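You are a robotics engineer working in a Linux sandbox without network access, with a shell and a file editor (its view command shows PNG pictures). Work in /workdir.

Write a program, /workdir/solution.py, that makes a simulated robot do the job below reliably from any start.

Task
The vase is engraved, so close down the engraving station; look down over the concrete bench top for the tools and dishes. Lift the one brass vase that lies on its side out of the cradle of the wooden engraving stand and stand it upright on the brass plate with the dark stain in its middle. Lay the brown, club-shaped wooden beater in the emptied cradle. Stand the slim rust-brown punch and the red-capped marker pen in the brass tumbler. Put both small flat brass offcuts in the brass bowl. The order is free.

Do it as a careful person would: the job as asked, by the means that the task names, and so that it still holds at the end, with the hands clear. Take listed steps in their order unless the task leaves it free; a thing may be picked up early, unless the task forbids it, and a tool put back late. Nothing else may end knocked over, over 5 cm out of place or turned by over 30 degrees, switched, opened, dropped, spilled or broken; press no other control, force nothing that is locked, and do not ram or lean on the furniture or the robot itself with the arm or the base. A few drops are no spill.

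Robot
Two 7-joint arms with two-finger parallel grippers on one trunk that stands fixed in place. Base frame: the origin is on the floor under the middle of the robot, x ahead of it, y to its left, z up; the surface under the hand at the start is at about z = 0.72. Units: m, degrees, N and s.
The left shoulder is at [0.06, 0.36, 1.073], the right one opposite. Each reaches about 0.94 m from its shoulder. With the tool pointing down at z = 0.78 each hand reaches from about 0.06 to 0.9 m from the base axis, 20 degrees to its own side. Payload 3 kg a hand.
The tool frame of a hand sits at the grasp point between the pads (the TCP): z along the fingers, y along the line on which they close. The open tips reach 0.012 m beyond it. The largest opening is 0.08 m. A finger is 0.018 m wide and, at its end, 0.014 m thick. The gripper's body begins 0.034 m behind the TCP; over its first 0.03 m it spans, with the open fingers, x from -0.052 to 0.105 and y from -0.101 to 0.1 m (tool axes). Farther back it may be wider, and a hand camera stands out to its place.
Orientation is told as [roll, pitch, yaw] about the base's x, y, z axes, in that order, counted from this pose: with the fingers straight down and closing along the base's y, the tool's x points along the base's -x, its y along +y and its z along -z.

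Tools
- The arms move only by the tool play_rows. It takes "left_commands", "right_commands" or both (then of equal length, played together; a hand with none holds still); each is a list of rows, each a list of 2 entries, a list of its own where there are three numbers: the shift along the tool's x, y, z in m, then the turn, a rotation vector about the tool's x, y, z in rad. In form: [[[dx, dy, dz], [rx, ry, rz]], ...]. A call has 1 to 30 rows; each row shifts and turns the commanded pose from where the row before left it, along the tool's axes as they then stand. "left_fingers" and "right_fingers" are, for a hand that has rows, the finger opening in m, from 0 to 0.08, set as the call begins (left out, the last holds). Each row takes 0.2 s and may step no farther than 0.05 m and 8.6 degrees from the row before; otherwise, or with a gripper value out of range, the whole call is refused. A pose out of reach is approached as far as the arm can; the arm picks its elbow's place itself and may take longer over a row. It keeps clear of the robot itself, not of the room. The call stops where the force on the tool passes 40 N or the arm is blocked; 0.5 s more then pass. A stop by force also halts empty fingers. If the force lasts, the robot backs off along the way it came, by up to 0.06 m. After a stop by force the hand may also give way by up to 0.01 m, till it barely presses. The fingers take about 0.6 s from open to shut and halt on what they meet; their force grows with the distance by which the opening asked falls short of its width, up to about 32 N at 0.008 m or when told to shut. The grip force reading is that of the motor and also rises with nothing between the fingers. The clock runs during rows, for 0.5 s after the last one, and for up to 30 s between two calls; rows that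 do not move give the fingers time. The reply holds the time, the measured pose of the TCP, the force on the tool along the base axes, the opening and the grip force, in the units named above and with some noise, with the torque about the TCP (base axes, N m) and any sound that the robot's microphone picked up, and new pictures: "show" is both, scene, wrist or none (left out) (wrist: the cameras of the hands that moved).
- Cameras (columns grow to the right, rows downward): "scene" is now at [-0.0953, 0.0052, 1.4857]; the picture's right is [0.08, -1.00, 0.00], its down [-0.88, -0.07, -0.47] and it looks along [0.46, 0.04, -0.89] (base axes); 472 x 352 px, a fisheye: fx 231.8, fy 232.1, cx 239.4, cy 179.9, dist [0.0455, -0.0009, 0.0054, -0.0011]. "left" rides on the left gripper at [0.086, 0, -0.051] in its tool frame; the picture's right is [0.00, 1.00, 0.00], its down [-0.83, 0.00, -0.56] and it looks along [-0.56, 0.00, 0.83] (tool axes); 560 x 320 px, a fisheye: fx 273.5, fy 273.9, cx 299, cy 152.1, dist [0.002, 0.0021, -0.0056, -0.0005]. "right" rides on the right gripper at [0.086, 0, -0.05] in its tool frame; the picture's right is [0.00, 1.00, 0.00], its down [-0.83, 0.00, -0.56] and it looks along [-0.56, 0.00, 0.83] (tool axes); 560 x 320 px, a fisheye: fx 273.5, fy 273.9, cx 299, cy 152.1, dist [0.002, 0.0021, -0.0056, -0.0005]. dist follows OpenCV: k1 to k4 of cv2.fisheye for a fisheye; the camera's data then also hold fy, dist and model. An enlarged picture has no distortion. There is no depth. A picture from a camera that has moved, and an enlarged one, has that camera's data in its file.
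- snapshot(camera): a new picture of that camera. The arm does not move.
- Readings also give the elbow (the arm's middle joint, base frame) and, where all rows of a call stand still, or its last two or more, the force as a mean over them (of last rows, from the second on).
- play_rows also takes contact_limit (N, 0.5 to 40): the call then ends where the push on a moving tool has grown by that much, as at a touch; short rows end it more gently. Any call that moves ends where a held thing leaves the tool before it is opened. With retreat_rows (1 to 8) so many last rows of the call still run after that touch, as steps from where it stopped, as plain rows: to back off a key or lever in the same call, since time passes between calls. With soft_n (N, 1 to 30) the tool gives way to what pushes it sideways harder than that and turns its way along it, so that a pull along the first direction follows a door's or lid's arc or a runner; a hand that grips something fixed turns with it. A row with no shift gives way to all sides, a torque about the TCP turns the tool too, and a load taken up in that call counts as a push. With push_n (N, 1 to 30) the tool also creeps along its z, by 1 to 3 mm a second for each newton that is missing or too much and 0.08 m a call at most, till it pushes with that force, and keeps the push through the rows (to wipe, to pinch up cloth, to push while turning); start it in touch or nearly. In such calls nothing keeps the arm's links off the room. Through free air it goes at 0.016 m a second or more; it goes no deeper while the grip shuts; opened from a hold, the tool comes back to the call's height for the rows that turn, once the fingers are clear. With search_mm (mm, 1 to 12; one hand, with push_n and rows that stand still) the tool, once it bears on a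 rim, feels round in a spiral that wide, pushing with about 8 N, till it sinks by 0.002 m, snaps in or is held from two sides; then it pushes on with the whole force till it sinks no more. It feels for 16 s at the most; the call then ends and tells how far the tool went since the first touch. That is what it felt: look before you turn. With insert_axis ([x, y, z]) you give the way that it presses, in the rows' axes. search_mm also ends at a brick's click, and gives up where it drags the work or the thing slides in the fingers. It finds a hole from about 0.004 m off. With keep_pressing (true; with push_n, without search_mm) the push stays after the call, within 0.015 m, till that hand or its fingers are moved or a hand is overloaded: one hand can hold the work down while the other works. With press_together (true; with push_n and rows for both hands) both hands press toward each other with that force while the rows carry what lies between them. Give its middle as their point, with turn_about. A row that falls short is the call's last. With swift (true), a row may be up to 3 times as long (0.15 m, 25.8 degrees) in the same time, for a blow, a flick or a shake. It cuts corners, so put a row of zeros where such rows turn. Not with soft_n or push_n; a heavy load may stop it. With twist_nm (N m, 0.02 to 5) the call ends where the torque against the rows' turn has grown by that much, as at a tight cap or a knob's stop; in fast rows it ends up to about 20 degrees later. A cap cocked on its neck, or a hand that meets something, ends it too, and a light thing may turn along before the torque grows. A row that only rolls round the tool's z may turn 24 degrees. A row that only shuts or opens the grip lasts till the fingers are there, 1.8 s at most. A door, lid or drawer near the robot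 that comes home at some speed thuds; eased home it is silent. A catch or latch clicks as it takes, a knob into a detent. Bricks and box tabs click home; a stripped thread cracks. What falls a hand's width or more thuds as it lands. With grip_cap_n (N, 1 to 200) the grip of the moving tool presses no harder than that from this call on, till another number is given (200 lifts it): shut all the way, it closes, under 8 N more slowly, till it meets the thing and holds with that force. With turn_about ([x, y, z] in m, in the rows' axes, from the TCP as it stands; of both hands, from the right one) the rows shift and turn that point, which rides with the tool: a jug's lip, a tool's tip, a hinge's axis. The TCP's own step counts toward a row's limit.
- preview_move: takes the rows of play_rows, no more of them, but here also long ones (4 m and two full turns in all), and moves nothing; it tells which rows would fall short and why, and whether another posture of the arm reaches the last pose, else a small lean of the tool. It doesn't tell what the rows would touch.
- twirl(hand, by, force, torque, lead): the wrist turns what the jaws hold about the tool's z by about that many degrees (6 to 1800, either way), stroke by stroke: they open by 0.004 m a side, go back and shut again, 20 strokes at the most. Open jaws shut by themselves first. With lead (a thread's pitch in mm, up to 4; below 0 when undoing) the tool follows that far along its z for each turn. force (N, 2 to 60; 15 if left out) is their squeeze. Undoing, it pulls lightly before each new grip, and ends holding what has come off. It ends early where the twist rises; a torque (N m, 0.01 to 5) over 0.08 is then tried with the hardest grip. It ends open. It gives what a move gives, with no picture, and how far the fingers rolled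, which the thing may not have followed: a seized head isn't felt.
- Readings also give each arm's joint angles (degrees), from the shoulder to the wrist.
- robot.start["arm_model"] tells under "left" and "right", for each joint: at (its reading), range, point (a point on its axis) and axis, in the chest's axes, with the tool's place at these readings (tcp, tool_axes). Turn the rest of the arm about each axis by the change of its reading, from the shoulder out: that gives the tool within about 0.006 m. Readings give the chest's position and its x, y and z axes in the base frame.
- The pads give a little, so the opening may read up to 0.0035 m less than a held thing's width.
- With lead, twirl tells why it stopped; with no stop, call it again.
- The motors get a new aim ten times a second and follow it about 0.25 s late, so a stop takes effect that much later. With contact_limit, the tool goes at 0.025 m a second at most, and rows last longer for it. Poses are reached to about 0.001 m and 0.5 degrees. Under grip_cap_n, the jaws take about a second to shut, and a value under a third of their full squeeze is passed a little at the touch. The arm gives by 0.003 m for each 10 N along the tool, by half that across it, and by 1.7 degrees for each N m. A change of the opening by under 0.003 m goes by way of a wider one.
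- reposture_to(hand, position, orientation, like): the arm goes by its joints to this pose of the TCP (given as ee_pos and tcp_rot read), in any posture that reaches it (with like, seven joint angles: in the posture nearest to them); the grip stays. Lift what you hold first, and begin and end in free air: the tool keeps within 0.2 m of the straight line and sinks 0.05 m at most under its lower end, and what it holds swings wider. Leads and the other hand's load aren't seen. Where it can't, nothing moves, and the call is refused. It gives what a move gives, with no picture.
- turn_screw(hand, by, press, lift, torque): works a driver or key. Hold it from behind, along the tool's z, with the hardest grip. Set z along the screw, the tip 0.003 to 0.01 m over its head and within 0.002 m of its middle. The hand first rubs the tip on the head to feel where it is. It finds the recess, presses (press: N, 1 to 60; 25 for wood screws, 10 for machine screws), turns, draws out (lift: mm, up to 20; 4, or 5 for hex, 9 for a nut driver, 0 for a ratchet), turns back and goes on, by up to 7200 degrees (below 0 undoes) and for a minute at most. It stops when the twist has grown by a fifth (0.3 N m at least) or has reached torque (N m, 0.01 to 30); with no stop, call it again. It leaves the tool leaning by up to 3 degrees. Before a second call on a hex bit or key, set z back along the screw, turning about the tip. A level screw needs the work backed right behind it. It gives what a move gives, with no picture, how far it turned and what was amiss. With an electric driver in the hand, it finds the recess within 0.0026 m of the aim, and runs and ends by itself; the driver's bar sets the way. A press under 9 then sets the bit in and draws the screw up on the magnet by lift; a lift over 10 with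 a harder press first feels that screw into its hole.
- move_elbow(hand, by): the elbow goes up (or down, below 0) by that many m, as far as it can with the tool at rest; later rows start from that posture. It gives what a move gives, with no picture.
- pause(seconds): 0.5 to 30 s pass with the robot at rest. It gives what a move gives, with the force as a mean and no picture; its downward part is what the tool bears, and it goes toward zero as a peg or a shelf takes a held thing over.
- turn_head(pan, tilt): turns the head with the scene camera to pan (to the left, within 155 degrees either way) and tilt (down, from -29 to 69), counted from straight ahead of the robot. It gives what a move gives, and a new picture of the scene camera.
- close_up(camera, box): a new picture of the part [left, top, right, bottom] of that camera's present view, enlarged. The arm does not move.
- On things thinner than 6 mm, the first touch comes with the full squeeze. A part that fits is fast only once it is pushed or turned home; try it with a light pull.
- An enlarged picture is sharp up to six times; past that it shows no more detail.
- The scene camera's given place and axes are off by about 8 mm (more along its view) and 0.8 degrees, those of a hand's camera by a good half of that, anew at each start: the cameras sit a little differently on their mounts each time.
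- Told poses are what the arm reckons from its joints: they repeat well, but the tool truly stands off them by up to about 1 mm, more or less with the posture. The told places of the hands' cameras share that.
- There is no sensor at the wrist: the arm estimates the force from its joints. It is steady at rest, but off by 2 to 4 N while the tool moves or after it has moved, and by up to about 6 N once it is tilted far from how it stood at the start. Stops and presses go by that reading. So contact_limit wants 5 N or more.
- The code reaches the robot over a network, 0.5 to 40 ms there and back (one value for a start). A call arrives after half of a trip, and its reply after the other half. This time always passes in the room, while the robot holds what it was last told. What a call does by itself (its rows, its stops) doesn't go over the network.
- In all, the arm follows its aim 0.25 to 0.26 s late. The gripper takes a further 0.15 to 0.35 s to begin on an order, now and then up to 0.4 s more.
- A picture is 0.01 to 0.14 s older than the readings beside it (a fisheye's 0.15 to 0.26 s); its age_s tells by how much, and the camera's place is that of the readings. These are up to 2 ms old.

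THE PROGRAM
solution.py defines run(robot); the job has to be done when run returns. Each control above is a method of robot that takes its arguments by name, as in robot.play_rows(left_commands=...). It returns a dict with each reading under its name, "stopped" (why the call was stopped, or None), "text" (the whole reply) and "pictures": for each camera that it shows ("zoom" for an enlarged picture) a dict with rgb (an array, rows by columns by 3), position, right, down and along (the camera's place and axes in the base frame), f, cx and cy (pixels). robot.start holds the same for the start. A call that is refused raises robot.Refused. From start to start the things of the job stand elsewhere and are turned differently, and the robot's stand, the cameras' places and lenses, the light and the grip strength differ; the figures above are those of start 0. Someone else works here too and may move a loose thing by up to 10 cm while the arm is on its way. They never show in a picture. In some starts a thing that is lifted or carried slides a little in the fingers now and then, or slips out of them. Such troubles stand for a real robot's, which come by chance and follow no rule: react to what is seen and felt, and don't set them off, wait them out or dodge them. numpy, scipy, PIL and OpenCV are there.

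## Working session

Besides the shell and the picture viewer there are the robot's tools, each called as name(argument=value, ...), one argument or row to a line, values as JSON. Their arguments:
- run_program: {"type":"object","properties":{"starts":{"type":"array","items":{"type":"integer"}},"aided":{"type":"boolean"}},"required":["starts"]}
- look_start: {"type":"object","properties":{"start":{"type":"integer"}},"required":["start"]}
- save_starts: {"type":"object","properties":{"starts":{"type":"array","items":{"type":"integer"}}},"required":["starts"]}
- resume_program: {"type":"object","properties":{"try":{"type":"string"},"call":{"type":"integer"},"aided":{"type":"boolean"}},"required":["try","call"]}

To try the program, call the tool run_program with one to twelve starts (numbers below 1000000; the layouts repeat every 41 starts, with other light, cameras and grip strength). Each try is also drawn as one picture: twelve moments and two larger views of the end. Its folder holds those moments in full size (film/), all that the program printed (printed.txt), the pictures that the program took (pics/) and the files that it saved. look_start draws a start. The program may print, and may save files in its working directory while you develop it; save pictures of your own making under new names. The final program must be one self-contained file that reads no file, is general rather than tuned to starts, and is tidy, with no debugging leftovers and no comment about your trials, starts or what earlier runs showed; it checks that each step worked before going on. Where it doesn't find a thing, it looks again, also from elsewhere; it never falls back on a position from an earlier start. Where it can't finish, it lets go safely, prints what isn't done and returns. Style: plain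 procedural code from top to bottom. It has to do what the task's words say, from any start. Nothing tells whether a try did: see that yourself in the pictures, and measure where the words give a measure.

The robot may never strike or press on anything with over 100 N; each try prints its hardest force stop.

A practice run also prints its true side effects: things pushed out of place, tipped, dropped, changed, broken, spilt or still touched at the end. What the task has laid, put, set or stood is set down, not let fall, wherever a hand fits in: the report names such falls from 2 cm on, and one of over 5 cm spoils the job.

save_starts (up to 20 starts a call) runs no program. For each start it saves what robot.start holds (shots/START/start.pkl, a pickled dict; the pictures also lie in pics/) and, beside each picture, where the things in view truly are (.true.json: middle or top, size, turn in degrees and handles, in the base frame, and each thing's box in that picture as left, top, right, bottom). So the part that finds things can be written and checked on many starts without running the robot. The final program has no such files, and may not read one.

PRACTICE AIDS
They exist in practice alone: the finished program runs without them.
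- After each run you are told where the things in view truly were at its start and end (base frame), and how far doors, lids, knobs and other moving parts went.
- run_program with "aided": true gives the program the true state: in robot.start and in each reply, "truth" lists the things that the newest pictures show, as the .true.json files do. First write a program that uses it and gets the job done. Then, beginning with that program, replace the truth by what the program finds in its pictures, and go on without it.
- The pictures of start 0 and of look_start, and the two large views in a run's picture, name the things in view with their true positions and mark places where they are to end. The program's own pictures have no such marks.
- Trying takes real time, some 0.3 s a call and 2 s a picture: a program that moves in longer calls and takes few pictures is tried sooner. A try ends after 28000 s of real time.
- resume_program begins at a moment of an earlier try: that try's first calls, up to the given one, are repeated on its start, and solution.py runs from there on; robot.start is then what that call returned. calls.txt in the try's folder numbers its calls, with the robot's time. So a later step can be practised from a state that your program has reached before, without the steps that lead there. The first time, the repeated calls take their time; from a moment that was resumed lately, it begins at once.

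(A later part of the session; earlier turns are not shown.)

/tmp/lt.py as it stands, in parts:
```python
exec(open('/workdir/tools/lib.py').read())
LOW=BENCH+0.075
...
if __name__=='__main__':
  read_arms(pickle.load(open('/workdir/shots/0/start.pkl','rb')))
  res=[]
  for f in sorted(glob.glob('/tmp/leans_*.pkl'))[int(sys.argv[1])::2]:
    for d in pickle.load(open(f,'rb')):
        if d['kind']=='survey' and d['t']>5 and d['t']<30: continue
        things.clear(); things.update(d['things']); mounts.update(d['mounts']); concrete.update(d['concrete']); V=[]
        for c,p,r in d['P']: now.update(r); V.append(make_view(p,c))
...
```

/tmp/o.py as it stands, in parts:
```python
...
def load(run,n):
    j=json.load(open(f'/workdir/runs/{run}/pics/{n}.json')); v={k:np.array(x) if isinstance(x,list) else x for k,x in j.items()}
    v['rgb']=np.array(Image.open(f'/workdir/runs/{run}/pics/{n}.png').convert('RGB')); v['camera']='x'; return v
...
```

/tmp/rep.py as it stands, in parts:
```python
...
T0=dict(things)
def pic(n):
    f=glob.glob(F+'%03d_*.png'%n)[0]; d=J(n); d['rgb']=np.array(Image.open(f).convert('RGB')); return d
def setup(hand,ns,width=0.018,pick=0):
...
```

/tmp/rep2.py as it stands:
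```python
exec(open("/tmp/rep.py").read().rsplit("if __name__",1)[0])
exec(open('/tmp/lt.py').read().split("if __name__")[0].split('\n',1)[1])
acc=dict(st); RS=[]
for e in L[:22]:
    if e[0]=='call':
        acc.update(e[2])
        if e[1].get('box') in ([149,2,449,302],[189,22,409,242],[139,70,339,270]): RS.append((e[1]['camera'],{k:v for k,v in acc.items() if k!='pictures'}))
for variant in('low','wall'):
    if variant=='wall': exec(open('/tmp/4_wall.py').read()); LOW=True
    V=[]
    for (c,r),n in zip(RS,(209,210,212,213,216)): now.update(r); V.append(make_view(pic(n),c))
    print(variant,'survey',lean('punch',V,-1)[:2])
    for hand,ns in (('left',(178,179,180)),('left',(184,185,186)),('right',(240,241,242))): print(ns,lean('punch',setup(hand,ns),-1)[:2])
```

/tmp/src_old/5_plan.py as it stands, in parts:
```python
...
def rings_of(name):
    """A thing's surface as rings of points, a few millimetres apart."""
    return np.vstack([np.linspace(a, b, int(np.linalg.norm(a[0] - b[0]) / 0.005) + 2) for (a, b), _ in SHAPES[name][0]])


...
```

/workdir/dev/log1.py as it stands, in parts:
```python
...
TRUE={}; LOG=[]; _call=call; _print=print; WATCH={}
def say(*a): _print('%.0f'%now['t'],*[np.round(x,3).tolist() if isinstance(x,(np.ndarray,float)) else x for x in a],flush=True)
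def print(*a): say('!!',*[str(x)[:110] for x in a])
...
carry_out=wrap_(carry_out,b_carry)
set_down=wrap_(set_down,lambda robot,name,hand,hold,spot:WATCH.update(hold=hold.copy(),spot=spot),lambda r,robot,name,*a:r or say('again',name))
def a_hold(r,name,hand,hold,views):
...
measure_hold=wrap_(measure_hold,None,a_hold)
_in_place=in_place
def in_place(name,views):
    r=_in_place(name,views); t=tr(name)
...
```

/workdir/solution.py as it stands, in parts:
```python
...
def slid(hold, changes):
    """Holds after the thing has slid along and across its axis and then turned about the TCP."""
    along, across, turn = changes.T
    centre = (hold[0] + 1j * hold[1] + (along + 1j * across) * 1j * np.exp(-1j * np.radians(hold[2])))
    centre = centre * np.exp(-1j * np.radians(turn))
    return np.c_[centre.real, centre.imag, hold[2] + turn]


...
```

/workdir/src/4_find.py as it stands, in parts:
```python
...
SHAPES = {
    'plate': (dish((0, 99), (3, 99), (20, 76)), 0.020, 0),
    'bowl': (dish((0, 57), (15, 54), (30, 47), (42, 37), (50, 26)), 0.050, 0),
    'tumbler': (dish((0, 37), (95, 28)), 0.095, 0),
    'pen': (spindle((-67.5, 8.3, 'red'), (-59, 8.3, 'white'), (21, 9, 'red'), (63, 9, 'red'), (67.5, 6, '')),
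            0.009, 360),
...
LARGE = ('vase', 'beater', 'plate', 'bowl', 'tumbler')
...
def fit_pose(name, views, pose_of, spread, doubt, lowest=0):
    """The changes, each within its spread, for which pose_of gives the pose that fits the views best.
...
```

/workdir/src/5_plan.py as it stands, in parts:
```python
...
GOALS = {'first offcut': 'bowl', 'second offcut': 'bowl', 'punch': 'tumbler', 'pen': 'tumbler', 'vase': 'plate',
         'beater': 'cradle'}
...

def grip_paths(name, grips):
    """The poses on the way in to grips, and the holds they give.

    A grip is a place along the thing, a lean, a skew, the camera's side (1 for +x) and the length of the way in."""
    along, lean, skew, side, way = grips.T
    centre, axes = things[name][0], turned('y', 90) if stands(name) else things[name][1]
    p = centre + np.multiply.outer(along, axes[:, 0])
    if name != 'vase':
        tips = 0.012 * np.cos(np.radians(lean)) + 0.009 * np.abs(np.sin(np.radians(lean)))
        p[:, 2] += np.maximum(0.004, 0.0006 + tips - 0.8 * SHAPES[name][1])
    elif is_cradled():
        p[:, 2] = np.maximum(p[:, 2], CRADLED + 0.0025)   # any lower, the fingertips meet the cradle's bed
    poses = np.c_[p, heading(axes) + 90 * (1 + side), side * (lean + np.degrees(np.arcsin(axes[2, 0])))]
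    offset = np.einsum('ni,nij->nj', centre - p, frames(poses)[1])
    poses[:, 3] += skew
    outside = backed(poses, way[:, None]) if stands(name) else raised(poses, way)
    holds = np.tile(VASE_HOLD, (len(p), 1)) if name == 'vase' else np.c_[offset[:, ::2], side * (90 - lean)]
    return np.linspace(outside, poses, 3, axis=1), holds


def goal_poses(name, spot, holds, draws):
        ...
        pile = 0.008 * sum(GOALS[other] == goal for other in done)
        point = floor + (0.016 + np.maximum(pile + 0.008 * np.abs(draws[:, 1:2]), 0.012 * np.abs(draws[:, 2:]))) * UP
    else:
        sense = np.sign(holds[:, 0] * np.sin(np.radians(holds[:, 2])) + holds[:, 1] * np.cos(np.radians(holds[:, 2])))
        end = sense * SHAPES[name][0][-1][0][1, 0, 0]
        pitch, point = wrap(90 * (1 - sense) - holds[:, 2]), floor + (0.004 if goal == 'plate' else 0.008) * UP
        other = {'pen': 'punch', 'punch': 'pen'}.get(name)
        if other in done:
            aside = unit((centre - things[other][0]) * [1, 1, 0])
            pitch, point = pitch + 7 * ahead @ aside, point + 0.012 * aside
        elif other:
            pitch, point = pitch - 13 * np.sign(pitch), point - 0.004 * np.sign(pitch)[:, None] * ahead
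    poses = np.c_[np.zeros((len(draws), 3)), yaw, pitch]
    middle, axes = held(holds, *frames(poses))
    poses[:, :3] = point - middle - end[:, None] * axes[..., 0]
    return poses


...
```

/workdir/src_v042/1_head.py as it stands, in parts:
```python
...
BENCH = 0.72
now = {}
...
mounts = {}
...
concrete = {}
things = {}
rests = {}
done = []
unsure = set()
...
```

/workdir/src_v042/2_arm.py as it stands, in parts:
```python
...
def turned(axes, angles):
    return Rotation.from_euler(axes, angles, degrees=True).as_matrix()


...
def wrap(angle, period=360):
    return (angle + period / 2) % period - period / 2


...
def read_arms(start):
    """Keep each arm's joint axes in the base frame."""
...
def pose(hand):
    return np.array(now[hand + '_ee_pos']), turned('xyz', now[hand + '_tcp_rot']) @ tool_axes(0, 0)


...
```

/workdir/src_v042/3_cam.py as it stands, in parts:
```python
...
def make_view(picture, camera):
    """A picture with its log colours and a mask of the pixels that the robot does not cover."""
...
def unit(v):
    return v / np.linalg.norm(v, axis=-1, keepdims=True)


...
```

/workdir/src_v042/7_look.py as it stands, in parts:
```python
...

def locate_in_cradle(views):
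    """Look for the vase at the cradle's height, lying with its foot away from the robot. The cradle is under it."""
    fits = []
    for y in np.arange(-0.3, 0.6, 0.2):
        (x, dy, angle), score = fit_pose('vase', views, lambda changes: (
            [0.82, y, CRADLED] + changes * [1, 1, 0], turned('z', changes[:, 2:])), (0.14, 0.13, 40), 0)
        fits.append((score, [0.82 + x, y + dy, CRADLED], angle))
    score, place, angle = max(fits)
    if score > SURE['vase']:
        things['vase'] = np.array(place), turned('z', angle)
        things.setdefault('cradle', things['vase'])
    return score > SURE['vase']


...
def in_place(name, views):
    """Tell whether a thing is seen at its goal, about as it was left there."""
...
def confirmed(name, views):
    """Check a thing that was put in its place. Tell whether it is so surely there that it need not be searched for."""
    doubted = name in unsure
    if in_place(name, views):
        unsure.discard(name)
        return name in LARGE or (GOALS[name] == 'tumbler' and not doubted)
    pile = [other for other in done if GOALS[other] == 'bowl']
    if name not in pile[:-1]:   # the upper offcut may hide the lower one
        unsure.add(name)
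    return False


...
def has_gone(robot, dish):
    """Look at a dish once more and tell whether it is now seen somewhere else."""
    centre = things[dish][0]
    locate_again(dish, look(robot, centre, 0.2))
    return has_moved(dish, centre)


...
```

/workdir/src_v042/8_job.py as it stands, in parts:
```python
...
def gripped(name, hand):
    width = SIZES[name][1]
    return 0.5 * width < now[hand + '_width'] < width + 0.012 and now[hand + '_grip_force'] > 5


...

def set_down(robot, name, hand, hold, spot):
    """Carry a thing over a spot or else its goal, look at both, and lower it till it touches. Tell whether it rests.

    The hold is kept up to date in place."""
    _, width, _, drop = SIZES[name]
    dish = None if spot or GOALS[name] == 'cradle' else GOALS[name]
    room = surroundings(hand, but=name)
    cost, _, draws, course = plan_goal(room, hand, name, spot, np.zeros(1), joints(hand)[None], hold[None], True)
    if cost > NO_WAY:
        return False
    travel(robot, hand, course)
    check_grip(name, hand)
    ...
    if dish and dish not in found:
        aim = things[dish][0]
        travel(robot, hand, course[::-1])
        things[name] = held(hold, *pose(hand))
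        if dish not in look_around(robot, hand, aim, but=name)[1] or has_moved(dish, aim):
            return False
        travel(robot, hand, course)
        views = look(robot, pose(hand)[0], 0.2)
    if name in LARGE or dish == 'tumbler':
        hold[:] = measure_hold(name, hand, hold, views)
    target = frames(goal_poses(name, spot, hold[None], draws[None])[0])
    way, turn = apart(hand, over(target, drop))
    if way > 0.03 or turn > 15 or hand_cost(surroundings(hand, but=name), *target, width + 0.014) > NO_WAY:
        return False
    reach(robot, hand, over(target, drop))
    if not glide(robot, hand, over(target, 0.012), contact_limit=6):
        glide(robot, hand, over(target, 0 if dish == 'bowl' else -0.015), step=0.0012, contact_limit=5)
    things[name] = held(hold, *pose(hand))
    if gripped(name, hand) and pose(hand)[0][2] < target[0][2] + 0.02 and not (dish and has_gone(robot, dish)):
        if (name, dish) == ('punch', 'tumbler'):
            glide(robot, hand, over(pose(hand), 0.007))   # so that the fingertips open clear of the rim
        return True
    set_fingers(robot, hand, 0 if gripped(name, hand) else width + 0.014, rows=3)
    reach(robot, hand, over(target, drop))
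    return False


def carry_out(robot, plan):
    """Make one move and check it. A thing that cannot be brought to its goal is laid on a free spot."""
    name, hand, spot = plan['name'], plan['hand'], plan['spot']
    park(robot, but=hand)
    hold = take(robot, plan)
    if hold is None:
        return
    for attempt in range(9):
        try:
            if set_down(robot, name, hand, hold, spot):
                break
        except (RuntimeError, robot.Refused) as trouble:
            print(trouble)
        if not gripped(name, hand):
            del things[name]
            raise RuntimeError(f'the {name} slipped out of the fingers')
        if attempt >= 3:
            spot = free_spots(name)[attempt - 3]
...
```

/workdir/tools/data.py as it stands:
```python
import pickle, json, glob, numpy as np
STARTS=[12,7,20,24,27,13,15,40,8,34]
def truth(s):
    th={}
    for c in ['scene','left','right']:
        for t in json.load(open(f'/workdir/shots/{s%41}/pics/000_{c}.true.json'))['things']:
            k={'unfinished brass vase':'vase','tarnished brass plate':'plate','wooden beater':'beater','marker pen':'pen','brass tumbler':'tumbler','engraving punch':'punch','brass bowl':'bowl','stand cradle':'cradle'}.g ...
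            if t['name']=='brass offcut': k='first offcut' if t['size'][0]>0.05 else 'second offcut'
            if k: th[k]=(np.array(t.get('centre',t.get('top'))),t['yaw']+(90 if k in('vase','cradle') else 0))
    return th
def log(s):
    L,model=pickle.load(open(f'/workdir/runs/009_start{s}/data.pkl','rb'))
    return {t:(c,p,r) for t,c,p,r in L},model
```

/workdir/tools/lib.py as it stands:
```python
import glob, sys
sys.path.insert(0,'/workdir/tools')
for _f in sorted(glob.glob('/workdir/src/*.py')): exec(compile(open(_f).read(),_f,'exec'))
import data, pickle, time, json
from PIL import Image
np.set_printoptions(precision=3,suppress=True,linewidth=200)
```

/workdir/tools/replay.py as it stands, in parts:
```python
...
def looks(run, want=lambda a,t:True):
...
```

```bash
cd /workdir; python - <<'E'
p='src/5_plan.py'; s=open(p).read()
s=s.replace('''def grip_paths(name, grips):''','''def leaning(name):
    """The level direction in which a thing in the tumbler leans."""
    centre, axes = things[name]
    return unit((centre + 0.05 * np.sign(axes[2, 0]) * axes[:, 0] - things['tumbler'][0]) * [1, 1, 0])


def grip_paths(name, grips):''')
s=s.replace('''            aside = unit((centre - things[other][0]) * [1, 1, 0])
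            pitch, point = pitch + 7 * ahead @ aside, point + 0.012 * aside
''','''            pitch, point = pitch - 7 * ahead @ leaning(other), point - 0.012 * leaning(other)
''')
open(p,'w').write(s)
p='src/7_look.py'; s=open(p).read()
s=s.replace('''def locate_in_cradle(views):''','''def locate_lean(views):
    """If one thing stands in the tumbler, look all round the rim for where it leans, as a knock can swing it."""
    inside = [name for name in done if GOALS[name] == 'tumbler']
    if len(inside) != 1:
        return
    name, rim = inside[0], things['tumbler'][0]
    sense = np.sign(things[name][1][2, 0])

    def pose_of(changes):
        feet = rim + np.insert(changes[:, 1:], 2, -0.091, 1)
        tops = rim + (0.036 - SHAPES[name][1]) * turned('z', changes[:, :1]) @ leaning(name)
        x, y, z = sense * (tops - feet).T
        axes = turned('ZY', np.degrees(np.c_[np.arctan2(y, x), np.arctan2(-z, np.hypot(x, y))]))
        return feet + sense * rings_of(name)[-1, 0, 0] * axes[..., 0], axes

    change, score = fit_pose(name, views, pose_of, (180, 0.022, 0.022), 0.06, BENCH + 0.075)
    if score > 0.28:
        things[name] = tuple(part[0] for part in pose_of(change[None]))


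def locate_in_cradle(views):''')
s=s.replace('''            unsure.discard(name)


def look_around''','''            unsure.discard(name)
    locate_lean(views + side_views)


def look_around''')
open(p,'w').write(s)
p='src/8_job.py'; s=open(p).read()
s=s.replace('''def set_down(robot, name, hand, hold, spot):
    """Carry a thing over a spot or else its goal, look at both, and lower it till it touches. Tell whether it rests.

    The hold is kept up to date in place."""''','''def set_down(robot, name, hand, hold, spot, strict):
    """Carry a thing over a spot or else its goal, look at both, and lower it till it touches. Tell whether it rests.

    If strict, a touch that comes early in a dish is not trusted. The hold is kept up to date in place."""''')
s=s.replace('''    if name in LARGE or dish == 'tumbler':
''','''    if dish == 'tumbler':
        locate_lean(views)
    if name in LARGE or dish == 'tumbler':
''')
s=s.replace('''    if gripped(name, hand) and pose(hand)[0][2] < target[0][2] + 0.02 and not (dish and has_gone(robot, dish)):
''','''    low = pose(hand)[0][2] < target[0][2] + (0.008 if strict and dish else 0.02)
    if gripped(name, hand) and low and not (dish and has_gone(robot, dish)):
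''')
s=s.replace("if set_down(robot, name, hand, hold, spot):","if set_down(robot, name, hand, hold, spot, strict=attempt < 3):")
open(p,'w').write(s)
p='dev/log1.py'; s=open(p).read()
s=s.replace("lambda robot,name,hand,hold,spot:WATCH","lambda robot,name,hand,hold,spot,**k:WATCH").replace("lambda r,robot,name,*a:r or say('again',name)","lambda r,robot,name,*a,**k:r or say('again',name)")
s=s.replace("_in_place=in_place\n","""_lean=locate_lean
def locate_lean(views):
    n=[k for k in done if GOALS[k]=='tumbler']
    if len(n)!=1: return _lean(views)
    az=lambda v:np.degrees(np.arctan2(v[1],v[0])); a=az(leaning(n[0])); _lean(views); b=az(leaning(n[0]))
    t=az(np.subtract(TRUE[n[0]]['centre'],TRUE['tumbler']['centre']))
    if max(abs(wrap(a-t)),abs(wrap(b-t)))>15: say('lean',n[0],'%.0f->%.0f true %.0f'%(a,b,t))
_in_place=in_place
""")
open(p,'w').write(s)
E
cat > /tmp/lt2.py <<'E'
exec(open('/workdir/tools/lib.py').read())
read_arms(pickle.load(open('/workdir/shots/0/start.pkl','rb')))
az=lambda v:np.degrees(np.arctan2(v[1],v[0])); out=[]
for f in sorted(glob.glob('/tmp/leans_*.pkl'))[int(sys.argv[1])::2]:
    for d in pickle.load(open(f,'rb')):
        ins=[n for n in d['done'] if GOALS[n]=='tumbler']
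        if d['kind']=='after' or len(ins)!=1: continue
        n=ins[0]; mounts.update(d['mounts']); concrete.update(d['concrete']); V=[]; done[:]=d['done']
        for c,p,r in d['P']: now.update(r); V.append(make_view(p,c))
        t=az(np.subtract(d['true'][n]['centre'],d['true']['tumbler']['centre'])); row=[]
        for swing in(0,170):
            things.clear(); things.update(d['things']); rim=things['tumbler'][0]; Rz=turned('z',swing)
            things[n]=rim+Rz@(things[n][0]-rim),Rz@things[n][1]
            a=az(leaning(n)); locate_lean(V); row+=[wrap(a-t),wrap(az(leaning(n))-t)]
        out.append((d['kind'][0],n[:3],*np.round(row).astype(int).tolist()))
print(' '.join('%s%s:%d>%d|%d>%d'%o for o in out))
E
export OMP_NUM_THREADS=1 OPENBLAS_NUM_THREADS=1; python /tmp/lt2.py 0 & python /tmp/lt2.py 1; wait
cat > /tmp/rep3.py <<'E'
exec(open("/tmp/rep2.py").read().split('for variant')[0].replace("exec(open('/tmp/lt.py')","#"))
az=lambda v:np.degrees(np.arctan2(v[1],v[0])); done[:]=['punch']
V=[]
for (c,r),n in zip(RS,(209,210,212,213,216)): now.update(r); V.append(make_view(pic(n),c))
things.update(T0); a=az(leaning('punch')); locate_lean(V); print('survey',a,az(leaning('punch')))
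for hand,ns in (('left',(178,179,180)),('left',(184,185,186)),('right',(240,241,242))):
    things.update(T0); V=setup(hand,ns); locate_lean(V); print(ns,az(leaning('punch')))
E
python /tmp/rep3.py
```

```text
spun:2>2|172>2 spun:2>2|172>2 gpun:2>1|172>1 spun:1>1|171>1 spun:1>1|171>1 gpun:1>1|171>1 spun:2>3|172>3 spun:2>3|172>3 gpun:2>2|172>2 spun:2>3|172>3 spun:2>3|172>3 gpun:2>4|172>3 gpun:-5>1|165>1 gpun:-4>-4|166>75 gpun:5>3|175>5 gpun:-6>25|164>25 spun:-1>1|169>1 gpun:-1>-2|169>-2 gpun:-1>-1|169>169 gpun:-2>4|168>-3 gpun:0>-2|170>-3 gpun:8>-12|178>43 gpun:0>26|170>26
spun:8>4|178>4 spun:8>4|178>4 gpun:8>2|178>2 spun:1>1|171>1 spun:1>1|171>1 spun:1>1|171>1 spun:1>-1|171>1 spun:-2>-6|168>-2 spun:-2>-4|168>-2 gpun:-2>-4|168>-4 spun:3>0|173>0 spun:3>0|173>1 gpun:3>-9|173>-9 gpun:0>0|170>0 gpun:3>-6|173>-2 gpun:2>-2|172>-2 gpun:-5>-8|165>-7 gpun:7>2|177>1 spun:-7>-1|163>-1 spun:-7>0|163>0 gpun:-7>0|163>-141 gpun:-5>-1|165>-1 gpun:0>9|170>-44 gpun:-12>-9|158>6 spun:1>2|171>2 gpun:1>-1|171>0 gpun:7>2|177>1
survey -33.90344713996699 130.14221679094365
(178, 179, 180) -35.10064188261653
(184, 185, 186) -37.97570019737572
(240, 241, 242) 135.31282172581206
```

```bash
cd /workdir; cat > /tmp/reg.py <<'E'
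exec(open('/workdir/tools/replay.py').read())
if sys.argv[1]=='old': exec(open('/workdir/src_v042/4_find.py').read())
_fit=fit_pose; S=[]
def fit_pose(name,*a,**k):
    r=_fit(name,*a,**k); S.append(r[1]); return r
out={}
for f in sorted(glob.glob('/workdir/runs/025*/log.pkl')):
    for a,t,V,TR in looks(f.split('/')[-2],lambda a,t:a[0]=='after' or (a[0]=='survey' and t>200)):
        for n in ([a[1]] if a[0]=='after' else list(done)):
            if 'offcut' in n or n not in done or (a[0]=='survey' and n=='beater'): continue
            ok=in_place(n,V); out.setdefault((a[0],n),[]).append((ok,S[-1]))
for k,v in out.items(): v=np.array(v); print(sys.argv[1],k,'%d/%d'%(v[:,0].sum(),len(v)),np.sort(v[:,1]).round(2))
E
export OMP_NUM_THREADS=1 OPENBLAS_NUM_THREADS=1; python /tmp/reg.py old > /tmp/o1 2>&1 & python /tmp/reg.py new > /tmp/o2 2>&1; wait; paste -d'\n' /tmp/o1 /tmp/o2
```

```text
old ('survey', 'punch') 14/14 [0.48 0.51 0.52 0.53 0.53 0.54 0.56 0.62 0.62 0.62 0.62 0.63 0.63 0.64]
new ('survey', 'punch') 14/14 [0.5  0.51 0.51 0.52 0.53 0.54 0.57 0.6  0.61 0.61 0.62 0.63 0.63 0.64]
old ('survey', 'pen') 11/11 [0.67 0.75 0.76 0.76 0.8  0.81 0.82 0.83 0.84 0.84 0.85]
new ('survey', 'pen') 11/11 [0.66 0.76 0.76 0.76 0.78 0.8  0.81 0.83 0.83 0.84 0.85]
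old ('survey', 'vase') 10/10 [0.61 0.63 0.63 0.65 0.66 0.67 0.67 0.68 0.69 0.7 ]
new ('survey', 'vase') 10/10 [0.61 0.63 0.63 0.65 0.66 0.67 0.67 0.68 0.69 0.7 ]
```

```bash
cd /workdir; python tools/endcheck.py 043 340563:.419,.004,.302,-.253 159176:.41,.302,.376,-.23 415002:.456,.202,.302,-.323 683554:.463,.062,.305,-.346 51631:.279,.107,.329,-.279 76954:.357,.192,.255,-.271 862168:.38,.177,.246,-.296 562913:.381,.146,.301,-.35 99702:.445,.106,.338,-.465; cat tools/endcheck.py
```

```text
"""endcheck.py run 'start:tx,ty,bx,by' ...: crops of the last survey pictures round the tumbler and bowl -> /tmp/a.png"""
import sys,glob,json
import numpy as np
from PIL import Image, ImageDraw
run=sys.argv[1]; S=125
rows=[]
for a in sys.argv[2:]:
    s,v=a.split(':'); tx,ty,bx,by=map(float,v.split(','))
    fs=sorted(glob.glob(f'/workdir/runs/{run}_start{s}/pics/*_zoom.json'))[-6:-1]
    row=Image.new("RGB",(S*5,S)); k=0
    for pt,r,n in (([tx,ty,0.81],0.07,3),([bx,by,0.745],0.065,2)):
        c=[]
        for f in fs:
            j=json.load(open(f)); d=np.array(pt)-j['position']; z=d@j['along']
            u=j['cx']+j['f']*(d@j['right'])/z; w=j['cy']+j['f']*(d@j['down'])/z; h=j['f']*r/z
            im=Image.open(f[:-4]+'png').convert('RGB')
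            if z>0 and 0<u<im.width and 0<w<im.height:
                c.append((-(-d[2]/np.linalg.norm(d)),im.crop((int(u-h),int(w-h),int(u+h),int(w+h))).resize((S,S),Image.LANCZOS)))
        c.sort(key=lambda t:t[0])
        for i,(_,im) in enumerate(c[:n]): row.paste(im,((k+i)*S,0))
        k+=n
    ImageDraw.Draw(row).text((2,2),s,fill=(255,255,0)); rows.append(row)
o=Image.new("RGB",(S*10,S*((len(rows)+1)//2)))
for i,r in enumerate(rows): o.paste(r,(i%2*S*5,S*(i//2)))
o.save('/tmp/a.png')
```

View /tmp/a.png

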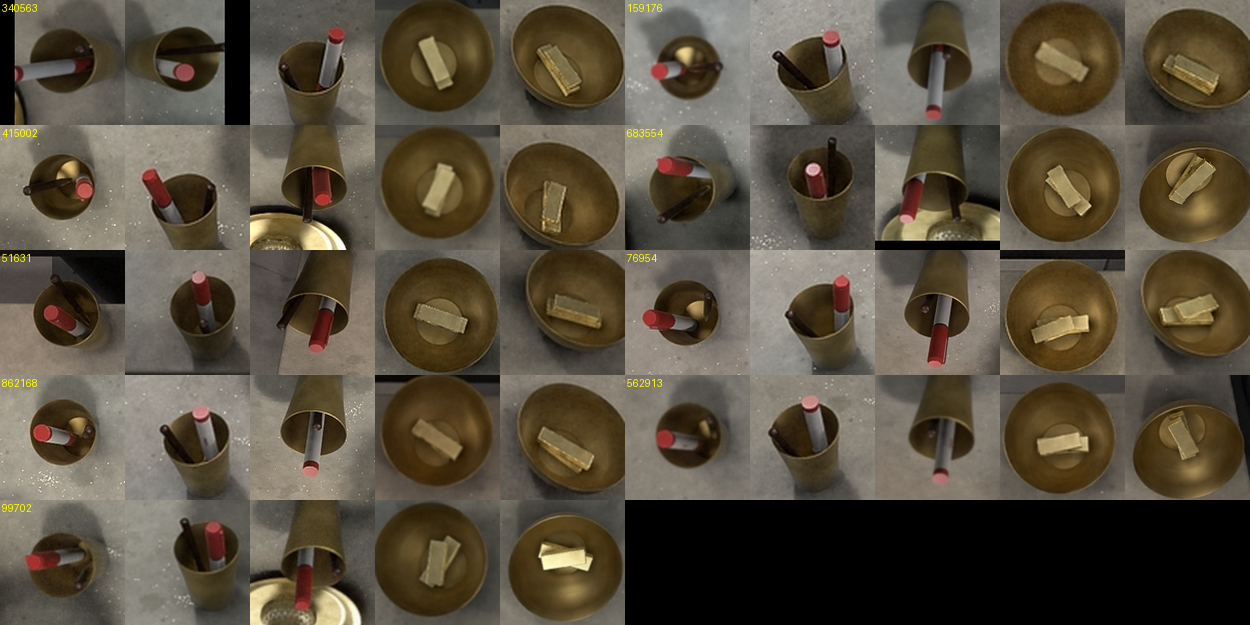

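```bash
cd /workdir; sed -i "s/lambda a,t:a\[0\]=='after' or .*):/lambda a,t:a[0]=='after' and 'offcut' not in a[1]):/; s/if 'offcut' in n or n not in done or .*: continue/if things[n][0][2]<0.76: continue/" /tmp/reg.py; export OMP_NUM_THREADS=1 OPENBLAS_NUM_THREADS=1; python /tmp/reg.py old > /tmp/o1 2>&1 & python /tmp/reg.py new > /tmp/o2 2>&1; wait; paste -d'\n' /tmp/o1 /tmp/o2
cat > dev/miss.py <<'E'

# ---- dev: force a wrong pen hold once; only punch and pen are moved
_choose=choose; _mh=measure_hold; _sd=set_down; MISS={'n':0}
def choose(names): return _choose([n for n in names if n in('punch','pen')])
def measure_hold(name,hand,hold,views):
    if name=='pen' and MISS['n']<2:
        MISS['n']+=1
        if MISS['n']==1: say('FORCED wrong hold'); return slid(hold,np.array([[0,0,18.5]]))[0]
        return hold
    return _mh(name,hand,hold,views)
E
cat src/*.py dev/log1.py dev/miss.py > solution.py; python -m pyflakes <(cat src/*.py) 2>&1 | head; awk 'length>120' src/*.py
```

```text
old ('after', 'punch') 10/10 [0.4  0.43 0.44 0.46 0.56 0.57 0.63 0.66 0.71 0.74]
new ('after', 'punch') 10/10 [0.4  0.43 0.44 0.46 0.56 0.57 0.63 0.66 0.71 0.74]
old ('after', 'pen') 10/10 [0.63 0.66 0.67 0.68 0.68 0.78 0.8  0.8  0.85 0.88]
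new ('after', 'pen') 10/10 [0.63 0.66 0.67 0.68 0.68 0.78 0.8  0.8  0.85 0.88]
old ('after', 'vase') 10/10 [0.65 0.66 0.67 0.67 0.67 0.67 0.67 0.69 0.7  0.7 ]
new ('after', 'vase') 10/10 [0.65 0.66 0.67 0.67 0.67 0.67 0.67 0.69 0.7  0.7 ]
old ('after', 'beater') 10/10 [0.55 0.64 0.64 0.65 0.67 0.68 0.72 0.72 0.74 0.76]
new ('after', 'beater') 10/10 [0.55 0.64 0.65 0.66 0.67 0.69 0.72 0.72 0.74 0.77]
python3.13: No module named pyflakes
```

run_program(
  starts=[994908,127,130,135,142,146],
  aided=true,
)

```text
start 994908: the program ran to its end; ended at 404 s after 179 calls; force stops 0; side effects: none; picture: runs/045_start994908/film.png
truly, at the start (base frame, m): unfinished brass vase middle [0.777, 0.11, 1.067], turned -77.0 degrees; tarnished brass plate middle [0.546, -0.15, 0.73], turned -95.0 degrees; wooden beater middle [0.43, 0.29, 0.736], turned 0.0 degrees; stand cradle top [0.777, 0.11, 1.03], turned -77.0 degrees; marker pen middle [0.268, 0.191, 0.729], turned -48.0 degrees; brass tumbler middle [0.463, 0.062, 0.768], turned -146.0 degrees; engraving stand middle [0.782, 0.107, 0.889], turned -90.0 degrees; engraving punch middle [0.291, 0.057, 0.724], turned -91.0 degrees; brass offcut middle [0.306, -0.181, 0.724], turned -69.0 degrees; brass bowl middle [0.305, -0.346, 0.745], turned -157.0 degrees; brass offcut middle [0.361, -0.481, 0.724], turned 81.0 degrees; rail nut middle [0.734, 0.03, 1.019], turned to 0.0 degrees (shut 0.0, open 1440.0); rail nut middle [0.924, 0.054, 1.02], turned to 0.0 degrees (shut 0.0, open 1440.0)
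truly, at the end (base frame, m): unfinished brass vase middle [0.777, 0.11, 1.067], turned -77.0 degrees; tarnished brass plate middle [0.546, -0.15, 0.73], turned -95.0 degrees; wooden beater middle [0.43, 0.29, 0.736], turned 0.0 degrees; marker pen middle [0.443, 0.066, 0.792], turned 163.0 degrees; brass tumbler middle [0.463, 0.062, 0.768], turned -146.0 degrees; engraving stand middle [0.782, 0.107, 0.889], turned -90.0 degrees; brass offcut middle [0.306, -0.181, 0.724], turned -69.0 degrees; brass bowl middle [0.305, -0.346, 0.745], turned -157.0 degrees; brass offcut middle [0.361, -0.481, 0.724], turned 81.0 degrees; finished brass vase middle [0.437, 0.631, 0.878], turned -65.0 degrees
truly, parts that move: rail nut turns from 0 (shut) to 1440 (open) degrees: 0 at the start, 0 to 0 on the way, 0 at the end; rail nut turns from 0 (shut) to 1440 (open) degrees: 0 at the start, 0 to 0 on the way, 0 at the end; rail nut turns from 0 (shut) to 1440 (open) degrees: 0 at the start, 0 to 0 on the way, 0 at the end; washer slides from 0 (shut) to 6 (open) mm: -0 at the start, -0 to -0 on the way, -0 at the end
12 survey  
12 punch r 2.0
110 pen l 1.5
162 STOP stopped (left hand): the held thing left the tool; the commanded pose is now the measured 
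162 !! stopped (left hand): the held thing left the tool; the commanded pose is now the measured one
162 !! the pen slipped out of the fingers
182 survey  
182 pen r 2.3
257 FORCED wrong hold
257 again pen
288 TRUE MOVE tumbler [0.007, -0.003, 0.003] 9
292 TRUE MOVE tumbler [-0.007, 0.003, -0.003] 0
292 again pen
298 lean punch -28->-28 true 85
298 hold pen 17->3 dp -19 0.019
298 again pen
318 lean punch -28->-28 true 85
363 in_place punch False 23 ([0.467, 0.069, 0.775], 29)
363 survey vase:5 punc:23  punch
404 in_place punch False 21 ([0.467, 0.069, 0.775], 29)
404 survey vase:6 punc:21 pen:5  punch
404 !! Not done: the first offcut has not been put in its place, the bowl.
404 !! Not done: the second offcut has not been put in its place, the bowl.
404 !! Not sure: the punch was let go at the tumbler but is not seen there.
404 !! Not done: the vase has not been put in its place, the plate.
404 !! Not done: the beater has not been put in its place, the cradle.
404 real 906 2

start 127: the program ran to its end; ended at 343 s after 165 calls; force stops 0; side effects: none; picture: runs/045_start127/film.png
truly, at the start (base frame, m): unfinished brass vase middle [0.777, 0.211, 1.067], turned -77.0 degrees; tarnished brass plate middle [0.47, -0.02, 0.73], turned -90.0 degrees; wooden beater middle [0.459, 0.43, 0.736], turned -6.0 degrees; stand cradle top [0.777, 0.21, 1.03], turned -77.0 degrees; marker pen middle [0.215, 0.136, 0.729], turned -96.0 degrees; brass tumbler middle [0.335, 0.289, 0.768], turned 3.0 degrees; engraving stand middle [0.782, 0.207, 0.889], turned -90.0 degrees; engraving punch middle [0.291, 0.158, 0.724], turned -91.0 degrees; brass offcut middle [0.284, 0.034, 0.724], turned 123.0 degrees; brass bowl middle [0.258, -0.247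, 0.745], turned -134.0 degrees; brass offcut middle [0.345, -0.402, 0.724], turned -150.0 degrees; rail nut middle [0.734, 0.13, 1.019], turned to 0.0 degrees (shut 0.0, open 1440.0)
truly, at the end (base frame, m): unfinished brass vase middle [0.777, 0.211, 1.067], turned -77.0 degrees; tarnished brass plate middle [0.47, -0.02, 0.73], turned -90.0 degrees; wooden beater middle [0.459, 0.43, 0.736], turned -6.0 degrees; stand cradle top [0.777, 0.21, 1.03], turned -77.0 degrees; marker pen middle [0.341, 0.269, 0.792], turned 112.0 degrees; brass tumbler middle [0.334, 0.289, 0.768], turned 3.0 degrees; engraving stand middle [0.782, 0.207, 0.889], turned -90.0 degrees; engraving punch middle [0.323, 0.306, 0.78], turned -70.0 degrees; brass offcut middle [0.284, 0.034, 0.724], turned 123.0 degrees; brass bowl middle [0.258, -0.247, 0.745], turned -134.0 degrees; brass offcut middle [0.345, -0.402, 0.724], turned -150.0 degrees; finished brass vase middle [0.437, 0.731, 0.878], turned -65.0 degrees
truly, parts that move: rail nut turns from 0 (shut) to 1440 (open) degrees: 0 at the start, 0 to 0 on the way, 0 at the end; washer slides from 0 (shut) to 6 (open) mm: -0 at the start, -0 to -0 on the way, -0 at the end
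11 survey  
11 punch r SPOT 4.0
89 punch r 2.7
154 pen r 2.8
200 FORCED wrong hold
200 again pen
229 again pen
234 hold pen 27->3 dp -30 0.016
234 again pen
307 survey punc:8 
342 survey punc:7 
342 !! Not done: the first offcut has not been put in its place, the bowl.
342 !! Not done: the second offcut has not been put in its place, the bowl.
342 !! Not done: the vase has not been put in its place, the plate.
342 !! Not done: the beater has not been put in its place, the cradle.
342 real 754 2

start 130: the program ran to its end; ended at 474 s after 221 calls; force stops 0; side effects: none; picture: runs/045_start130/film.png
truly, at the start (base frame, m): unfinished brass vase middle [0.777, 0.111, 1.067], turned -77.0 degrees; tarnished brass plate middle [0.47, -0.12, 0.73], turned -90.0 degrees; wooden beater middle [0.452, 0.318, 0.736], turned -170.0 degrees; stand cradle top [0.777, 0.11, 1.03], turned -77.0 degrees; marker pen middle [0.259, 0.194, 0.729], turned 49.0 degrees; brass tumbler middle [0.367, 0.05, 0.768], turned -18.0 degrees; engraving stand middle [0.782, 0.107, 0.889], turned -90.0 degrees; engraving punch middle [0.291, 0.058, 0.724], turned -91.0 degrees; brass offcut middle [0.453, -0.275, 0.724], turned -43.0 degrees; brass bowl middle [0.35, -0.483, 0.745], turned -58.0 degrees; brass offcut middle [0.432, -0.349, 0.724], turned 103.0 degrees; rail nut middle [0.734, 0.03, 1.019], turned to 0.0 degrees (shut 0.0, open 1440.0)
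truly, at the end (base frame, m): unfinished brass vase middle [0.777, 0.111, 1.067], turned -77.0 degrees; tarnished brass plate middle [0.47, -0.12, 0.73], turned -90.0 degrees; wooden beater middle [0.452, 0.318, 0.736], turned -170.0 degrees; marker pen middle [0.4, 0.084, 0.791], turned 50.0 degrees; brass tumbler middle [0.404, 0.097, 0.768], turned -22.0 degrees; engraving stand middle [0.782, 0.107, 0.889], turned -90.0 degrees; engraving punch middle [0.407, 0.112, 0.779], turned 86.0 degrees; brass offcut middle [0.453, -0.275, 0.724], turned -43.0 degrees; brass bowl middle [0.35, -0.483, 0.745], turned -58.0 degrees; brass offcut middle [0.432, -0.349, 0.724], turned 103.0 degrees; finished brass vase middle [0.437, 0.631, 0.878], turned -65.0 degrees
truly, parts that move: rail nut turns from 0 (shut) to 1440 (open) degrees: 0 at the start, 0 to 0 on the way, 0 at the end; washer slides from 0 (shut) to 6 (open) mm: -0 at the start, -0 to -0 on the way, -0 at the end
13 survey vase:5 beat:5 
13 punch r 1.6
52 TRUE MOVE tumbler [0.037, 0.047, 0.0] 0
58 punch r SPOT 2.9
125 punch l 1.7
176 hold punch 1->5 dp -1 0.009
200 pen r 1.9
262 FORCED wrong hold
262 again pen
294 in_place pen False 103 ([0.439, 0.215, 0.729], 18)
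294 !! the pen is not seen in its place
317 in_place pen False 103 ([0.439, 0.215, 0.729], 18)
317 in_place punch False 36 ([0.407, 0.112, 0.779], 18)
317 lean punch -108->77 true 79
317 survey vase:6 punc:12  punch
317 pen l 3.8
388 OFF plate:6
433 survey  
474 survey  
474 !! Not done: the first offcut has not been put in its place, the bowl.
474 !! Not done: the second offcut has not been put in its place, the bowl.
474 !! Not done: the vase has not been put in its place, the plate.
474 !! Not done: the beater has not been put in its place, the cradle.
474 real 999 2

start 135: the program ran to its end; ended at 366 s after 168 calls; force stops 0; side effects: none; picture: runs/045_start135/film.png
truly, at the start (base frame, m): unfinished brass vase middle [0.827, 0.161, 1.067], turned -77.0 degrees; tarnished brass plate middle [0.52, -0.07, 0.73], turned -90.0 degrees; wooden beater middle [0.574, 0.389, 0.736], turned 177.0 degrees; stand cradle top [0.827, 0.16, 1.03], turned -77.0 degrees; marker pen middle [0.455, 0.275, 0.729], turned 162.0 degrees; brass tumbler middle [0.279, 0.107, 0.768], turned -83.0 degrees; engraving stand middle [0.832, 0.157, 0.889], turned -90.0 degrees; engraving punch middle [0.341, 0.108, 0.724], turned -91.0 degrees; brass offcut middle [0.294, -0.127, 0.724], turned 122.0 degrees; brass bowl middle [0.329, -0.279, 0.745], turned 100.0 degrees; brass offcut middle [0.471, -0.322, 0.724], turned 17.0 degrees; rail nut middle [0.784, 0.08, 1.019], turned to 0.0 degrees (shut 0.0, open 1440.0)
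truly, at the end (base frame, m): unfinished brass vase middle [0.827, 0.161, 1.067], turned -77.0 degrees; tarnished brass plate middle [0.52, -0.07, 0.73], turned -90.0 degrees; wooden beater middle [0.574, 0.389, 0.736], turned 177.0 degrees; stand cradle top [0.827, 0.16, 1.03], turned -77.0 degrees; marker pen middle [0.29, 0.11, 0.791], turned -164.0 degrees; brass tumbler middle [0.279, 0.107, 0.768], turned -83.0 degrees; engraving stand middle [0.832, 0.157, 0.889], turned -90.0 degrees; engraving punch middle [0.259, 0.104, 0.78], turned 18.0 degrees; brass offcut middle [0.294, -0.127, 0.724], turned 122.0 degrees; brass bowl middle [0.329, -0.279, 0.745], turned 100.0 degrees; brass offcut middle [0.471, -0.322, 0.724], turned 17.0 degrees; finished brass vase middle [0.487, 0.681, 0.878], turned -65.0 degrees
truly, parts that move: rail nut turns from 0 (shut) to 1440 (open) degrees: 0 at the start, 0 to 0 on the way, 0 at the end; washer slides from 0 (shut) to 6 (open) mm: -0 at the start, -0 to -0 on the way, -0 at the end; rail nut turns from 0 (shut) to 1440 (open) degrees: 0 at the start, 0 to 0 on the way, 0 at the end; rail nut turns from 0 (shut) to 1440 (open) degrees: 0 at the start, 0 to 0 on the way, 0 at the end
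11 survey beat:5 
11 punch r 2.5
105 pen r 1.2
118 OFF beater:7
138 !! the pen is not in the fingers
161 survey beat:5 punc:10 
161 pen r 1.1
200 OFF beater:7
234 OFF beater:7
234 FORCED wrong hold
234 again pen
252 OFF beater:7
263 again pen
270 OFF beater:7
270 hold pen 20->3 dp -21 0.017
270 again pen
290 OFF beater:7
330 survey  
366 survey  
366 !! Not done: the first offcut has not been put in its place, the bowl.
366 !! Not done: the second offcut has not been put in its place, the bowl.
366 !! Not done: the vase has not been put in its place, the plate.
366 !! Not done: the beater has not been put in its place, the cradle.
366 real 765 2

start 142: the program ran to its end; ended at 380 s after 176 calls; force stops 0; side effects: none; picture: runs/045_start142/film.png
truly, at the start (base frame, m): unfinished brass vase middle [0.827, 0.16, 1.067], turned -77.0 degrees; tarnished brass plate middle [0.52, -0.07, 0.73], turned -90.0 degrees; wooden beater middle [0.531, 0.36, 0.736], turned 172.0 degrees; stand cradle top [0.827, 0.16, 1.03], turned -77.0 degrees; marker pen middle [0.435, 0.11, 0.729], turned 136.0 degrees; brass tumbler middle [0.427, 0.254, 0.768], turned 46.0 degrees; engraving stand middle [0.832, 0.157, 0.889], turned -90.0 degrees; engraving punch middle [0.341, 0.107, 0.724], turned -91.0 degrees; brass offcut middle [0.273, -0.095, 0.724], turned -51.0 degrees; brass bowl middle [0.394, -0.273, 0.745], turned -68.0 degrees; brass offcut middle [0.398, -0.423, 0.724], turned 178.0 degrees; rail nut middle [0.784, 0.08, 1.019], turned to 0.0 degrees (shut 0.0, open 1440.0)
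truly, at the end (base frame, m): unfinished brass vase middle [0.827, 0.16, 1.067], turned -77.0 degrees; tarnished brass plate middle [0.52, -0.07, 0.73], turned -90.0 degrees; wooden beater middle [0.531, 0.36, 0.736], turned 172.0 degrees; marker pen middle [0.423, 0.276, 0.792], turned -72.0 degrees; brass tumbler middle [0.427, 0.254, 0.768], turned 48.0 degrees; engraving stand middle [0.832, 0.157, 0.889], turned -90.0 degrees; engraving punch middle [0.428, 0.24, 0.778], turned -87.0 degrees; brass offcut middle [0.273, -0.095, 0.724], turned -51.0 degrees; brass bowl middle [0.394, -0.273, 0.745], turned -68.0 degrees; brass offcut middle [0.398, -0.423, 0.724], turned 178.0 degrees; finished brass vase middle [0.487, 0.681, 0.878], turned -65.0 degrees
truly, parts that move: rail nut turns from 0 (shut) to 1440 (open) degrees: 0 at the start, 0 to 0 on the way, 0 at the end; washer slides from 0 (shut) to 6 (open) mm: -0 at the start, -0 to -0 on the way, -0 at the end
11 survey  
11 punch r 2.7
107 pen r 1.8
154 FORCED wrong hold
154 again pen
197 in_place pen False 95 ([0.424, 0.141, 0.728], 162)
197 !! the pen is not seen in its place
219 in_place pen False 84 ([0.424, 0.141, 0.728], 162)
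219 in_place punch True 9 ([0.427, 0.249, 0.775], 29)
219 survey  
219 pen r 1.2
298 hold pen 6->2 dp -5 0.016
344 survey  
380 survey  
380 !! Not done: the first offcut has not been put in its place, the bowl.
380 !! Not done: the second offcut has not been put in its place, the bowl.
380 !! Not done: the vase has not been put in its place, the plate.
380 !! Not done: the beater has not been put in its place, the cradle.
380 real 863 2

start 146: the program ran to its end; ended at 314 s after 135 calls; force stops 0; side effects: none; picture: runs/045_start146/film.png
truly, at the start (base frame, m): unfinished brass vase middle [0.777, 0.211, 1.067], turned -77.0 degrees; tarnished brass plate middle [0.423, 0.045, 0.73], turned 6.0 degrees; wooden beater middle [0.43, 0.39, 0.736], turned 0.0 degrees; stand cradle top [0.777, 0.21, 1.03], turned -77.0 degrees; marker pen middle [0.336, 0.241, 0.729], turned 103.0 degrees; brass tumbler middle [0.436, 0.25, 0.768], turned -37.0 degrees; engraving stand middle [0.782, 0.207, 0.889], turned -90.0 degrees; engraving punch middle [0.291, 0.158, 0.724], turned -91.0 degrees; brass offcut middle [0.249, 0.019, 0.724], turned -53.0 degrees; brass bowl middle [0.298, -0.314, 0.745], turned 152.0 degrees; brass offcut middle [0.455, -0.243, 0.724], turned -48.0 degrees; rail nut middle [0.734, 0.13, 1.019], turned to 0.0 degrees (shut 0.0, open 1440.0)
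truly, at the end (base frame, m): unfinished brass vase middle [0.777, 0.211, 1.067], turned -77.0 degrees; tarnished brass plate middle [0.423, 0.045, 0.73], turned 6.0 degrees; wooden beater middle [0.43, 0.39, 0.736], turned 0.0 degrees; stand cradle top [0.777, 0.21, 1.03], turned -77.0 degrees; marker pen middle [0.433, 0.236, 0.791], turned 73.0 degrees; brass tumbler middle [0.436, 0.251, 0.768], turned -38.0 degrees; engraving stand middle [0.782, 0.207, 0.889], turned -90.0 degrees; engraving punch middle [0.434, 0.264, 0.778], turned -83.0 degrees; brass offcut middle [0.249, 0.019, 0.724], turned -53.0 degrees; brass bowl middle [0.298, -0.314, 0.745], turned 152.0 degrees; brass offcut middle [0.455, -0.243, 0.724], turned -48.0 degrees; finished brass vase middle [0.437, 0.731, 0.878], turned -65.0 degrees
truly, parts that move: rail nut turns from 0 (shut) to 1440 (open) degrees: 0 at the start, 0 to 0 on the way, 0 at the end; washer slides from 0 (shut) to 6 (open) mm: -0 at the start, -0 to -0 on the way, -0 at the end; rail nut turns from 0 (shut) to 1440 (open) degrees: 0 at the start, 0 to 0 on the way, 0 at the end; rail nut turns from 0 (shut) to 1440 (open) degrees: 0 at the start, 0 to 0 on the way, 0 at the end
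12 survey  
12 punch r 4.9
113 pen r 2.5
163 FORCED wrong hold
163 again pen
195 again pen
210 hold pen 20->2 dp -20 0.016
210 again pen
278 survey punc:7 
314 survey punc:5 
314 !! Not done: the first offcut has not been put in its place, the bowl.
314 !! Not done: the second offcut has not been put in its place, the bowl.
314 !! Not done: the vase has not been put in its place, the plate.
314 !! Not done: the beater has not been put in its place, the cradle.
314 real 744 2
```

```bash
cd /workdir; cat src/*.py > solution.py; python tools/endcheck.py 045 994908:.463,.062,.305,-.346 127:.334,.289,.258,-.247 130:.404,.097,.35,-.483 135:.279,.107,.329,-.279 142:.427,.254,.394,-.273 146:.436,.251,.298,-.314; python - <<'E'
exec(open('/workdir/tools/lib.py').read())
st,L=pickle.load(open('/workdir/runs/045_start994908/log.pkl','rb')); now.update(st); ims=[]
for i,e in enumerate(L):
    if e[0]=='call':
        now.update(e[2])
        if 'camera' in e[1] and 295<now['t']<320:
            p=list(e[2]['pictures'].values())[0]['rgb']; ims.append(cv2.resize(p,None,fx=300/p.shape[0],fy=300/p.shape[0]))
rows=[np.hstack(ims[i:i+3]) for i in range(0,len(ims),3)]; a=np.array(Image.open('/tmp/a.png')); W=max(a.shape[1],*[r.shape[1] for r in rows])
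Image.fromarray(np.vstack([np.pad(r,((0,0),(0,W-r.shape[1]),(0,0))) for r in [a]+rows])).save('/tmp/a.png')
E
```

```text
(no output)
```

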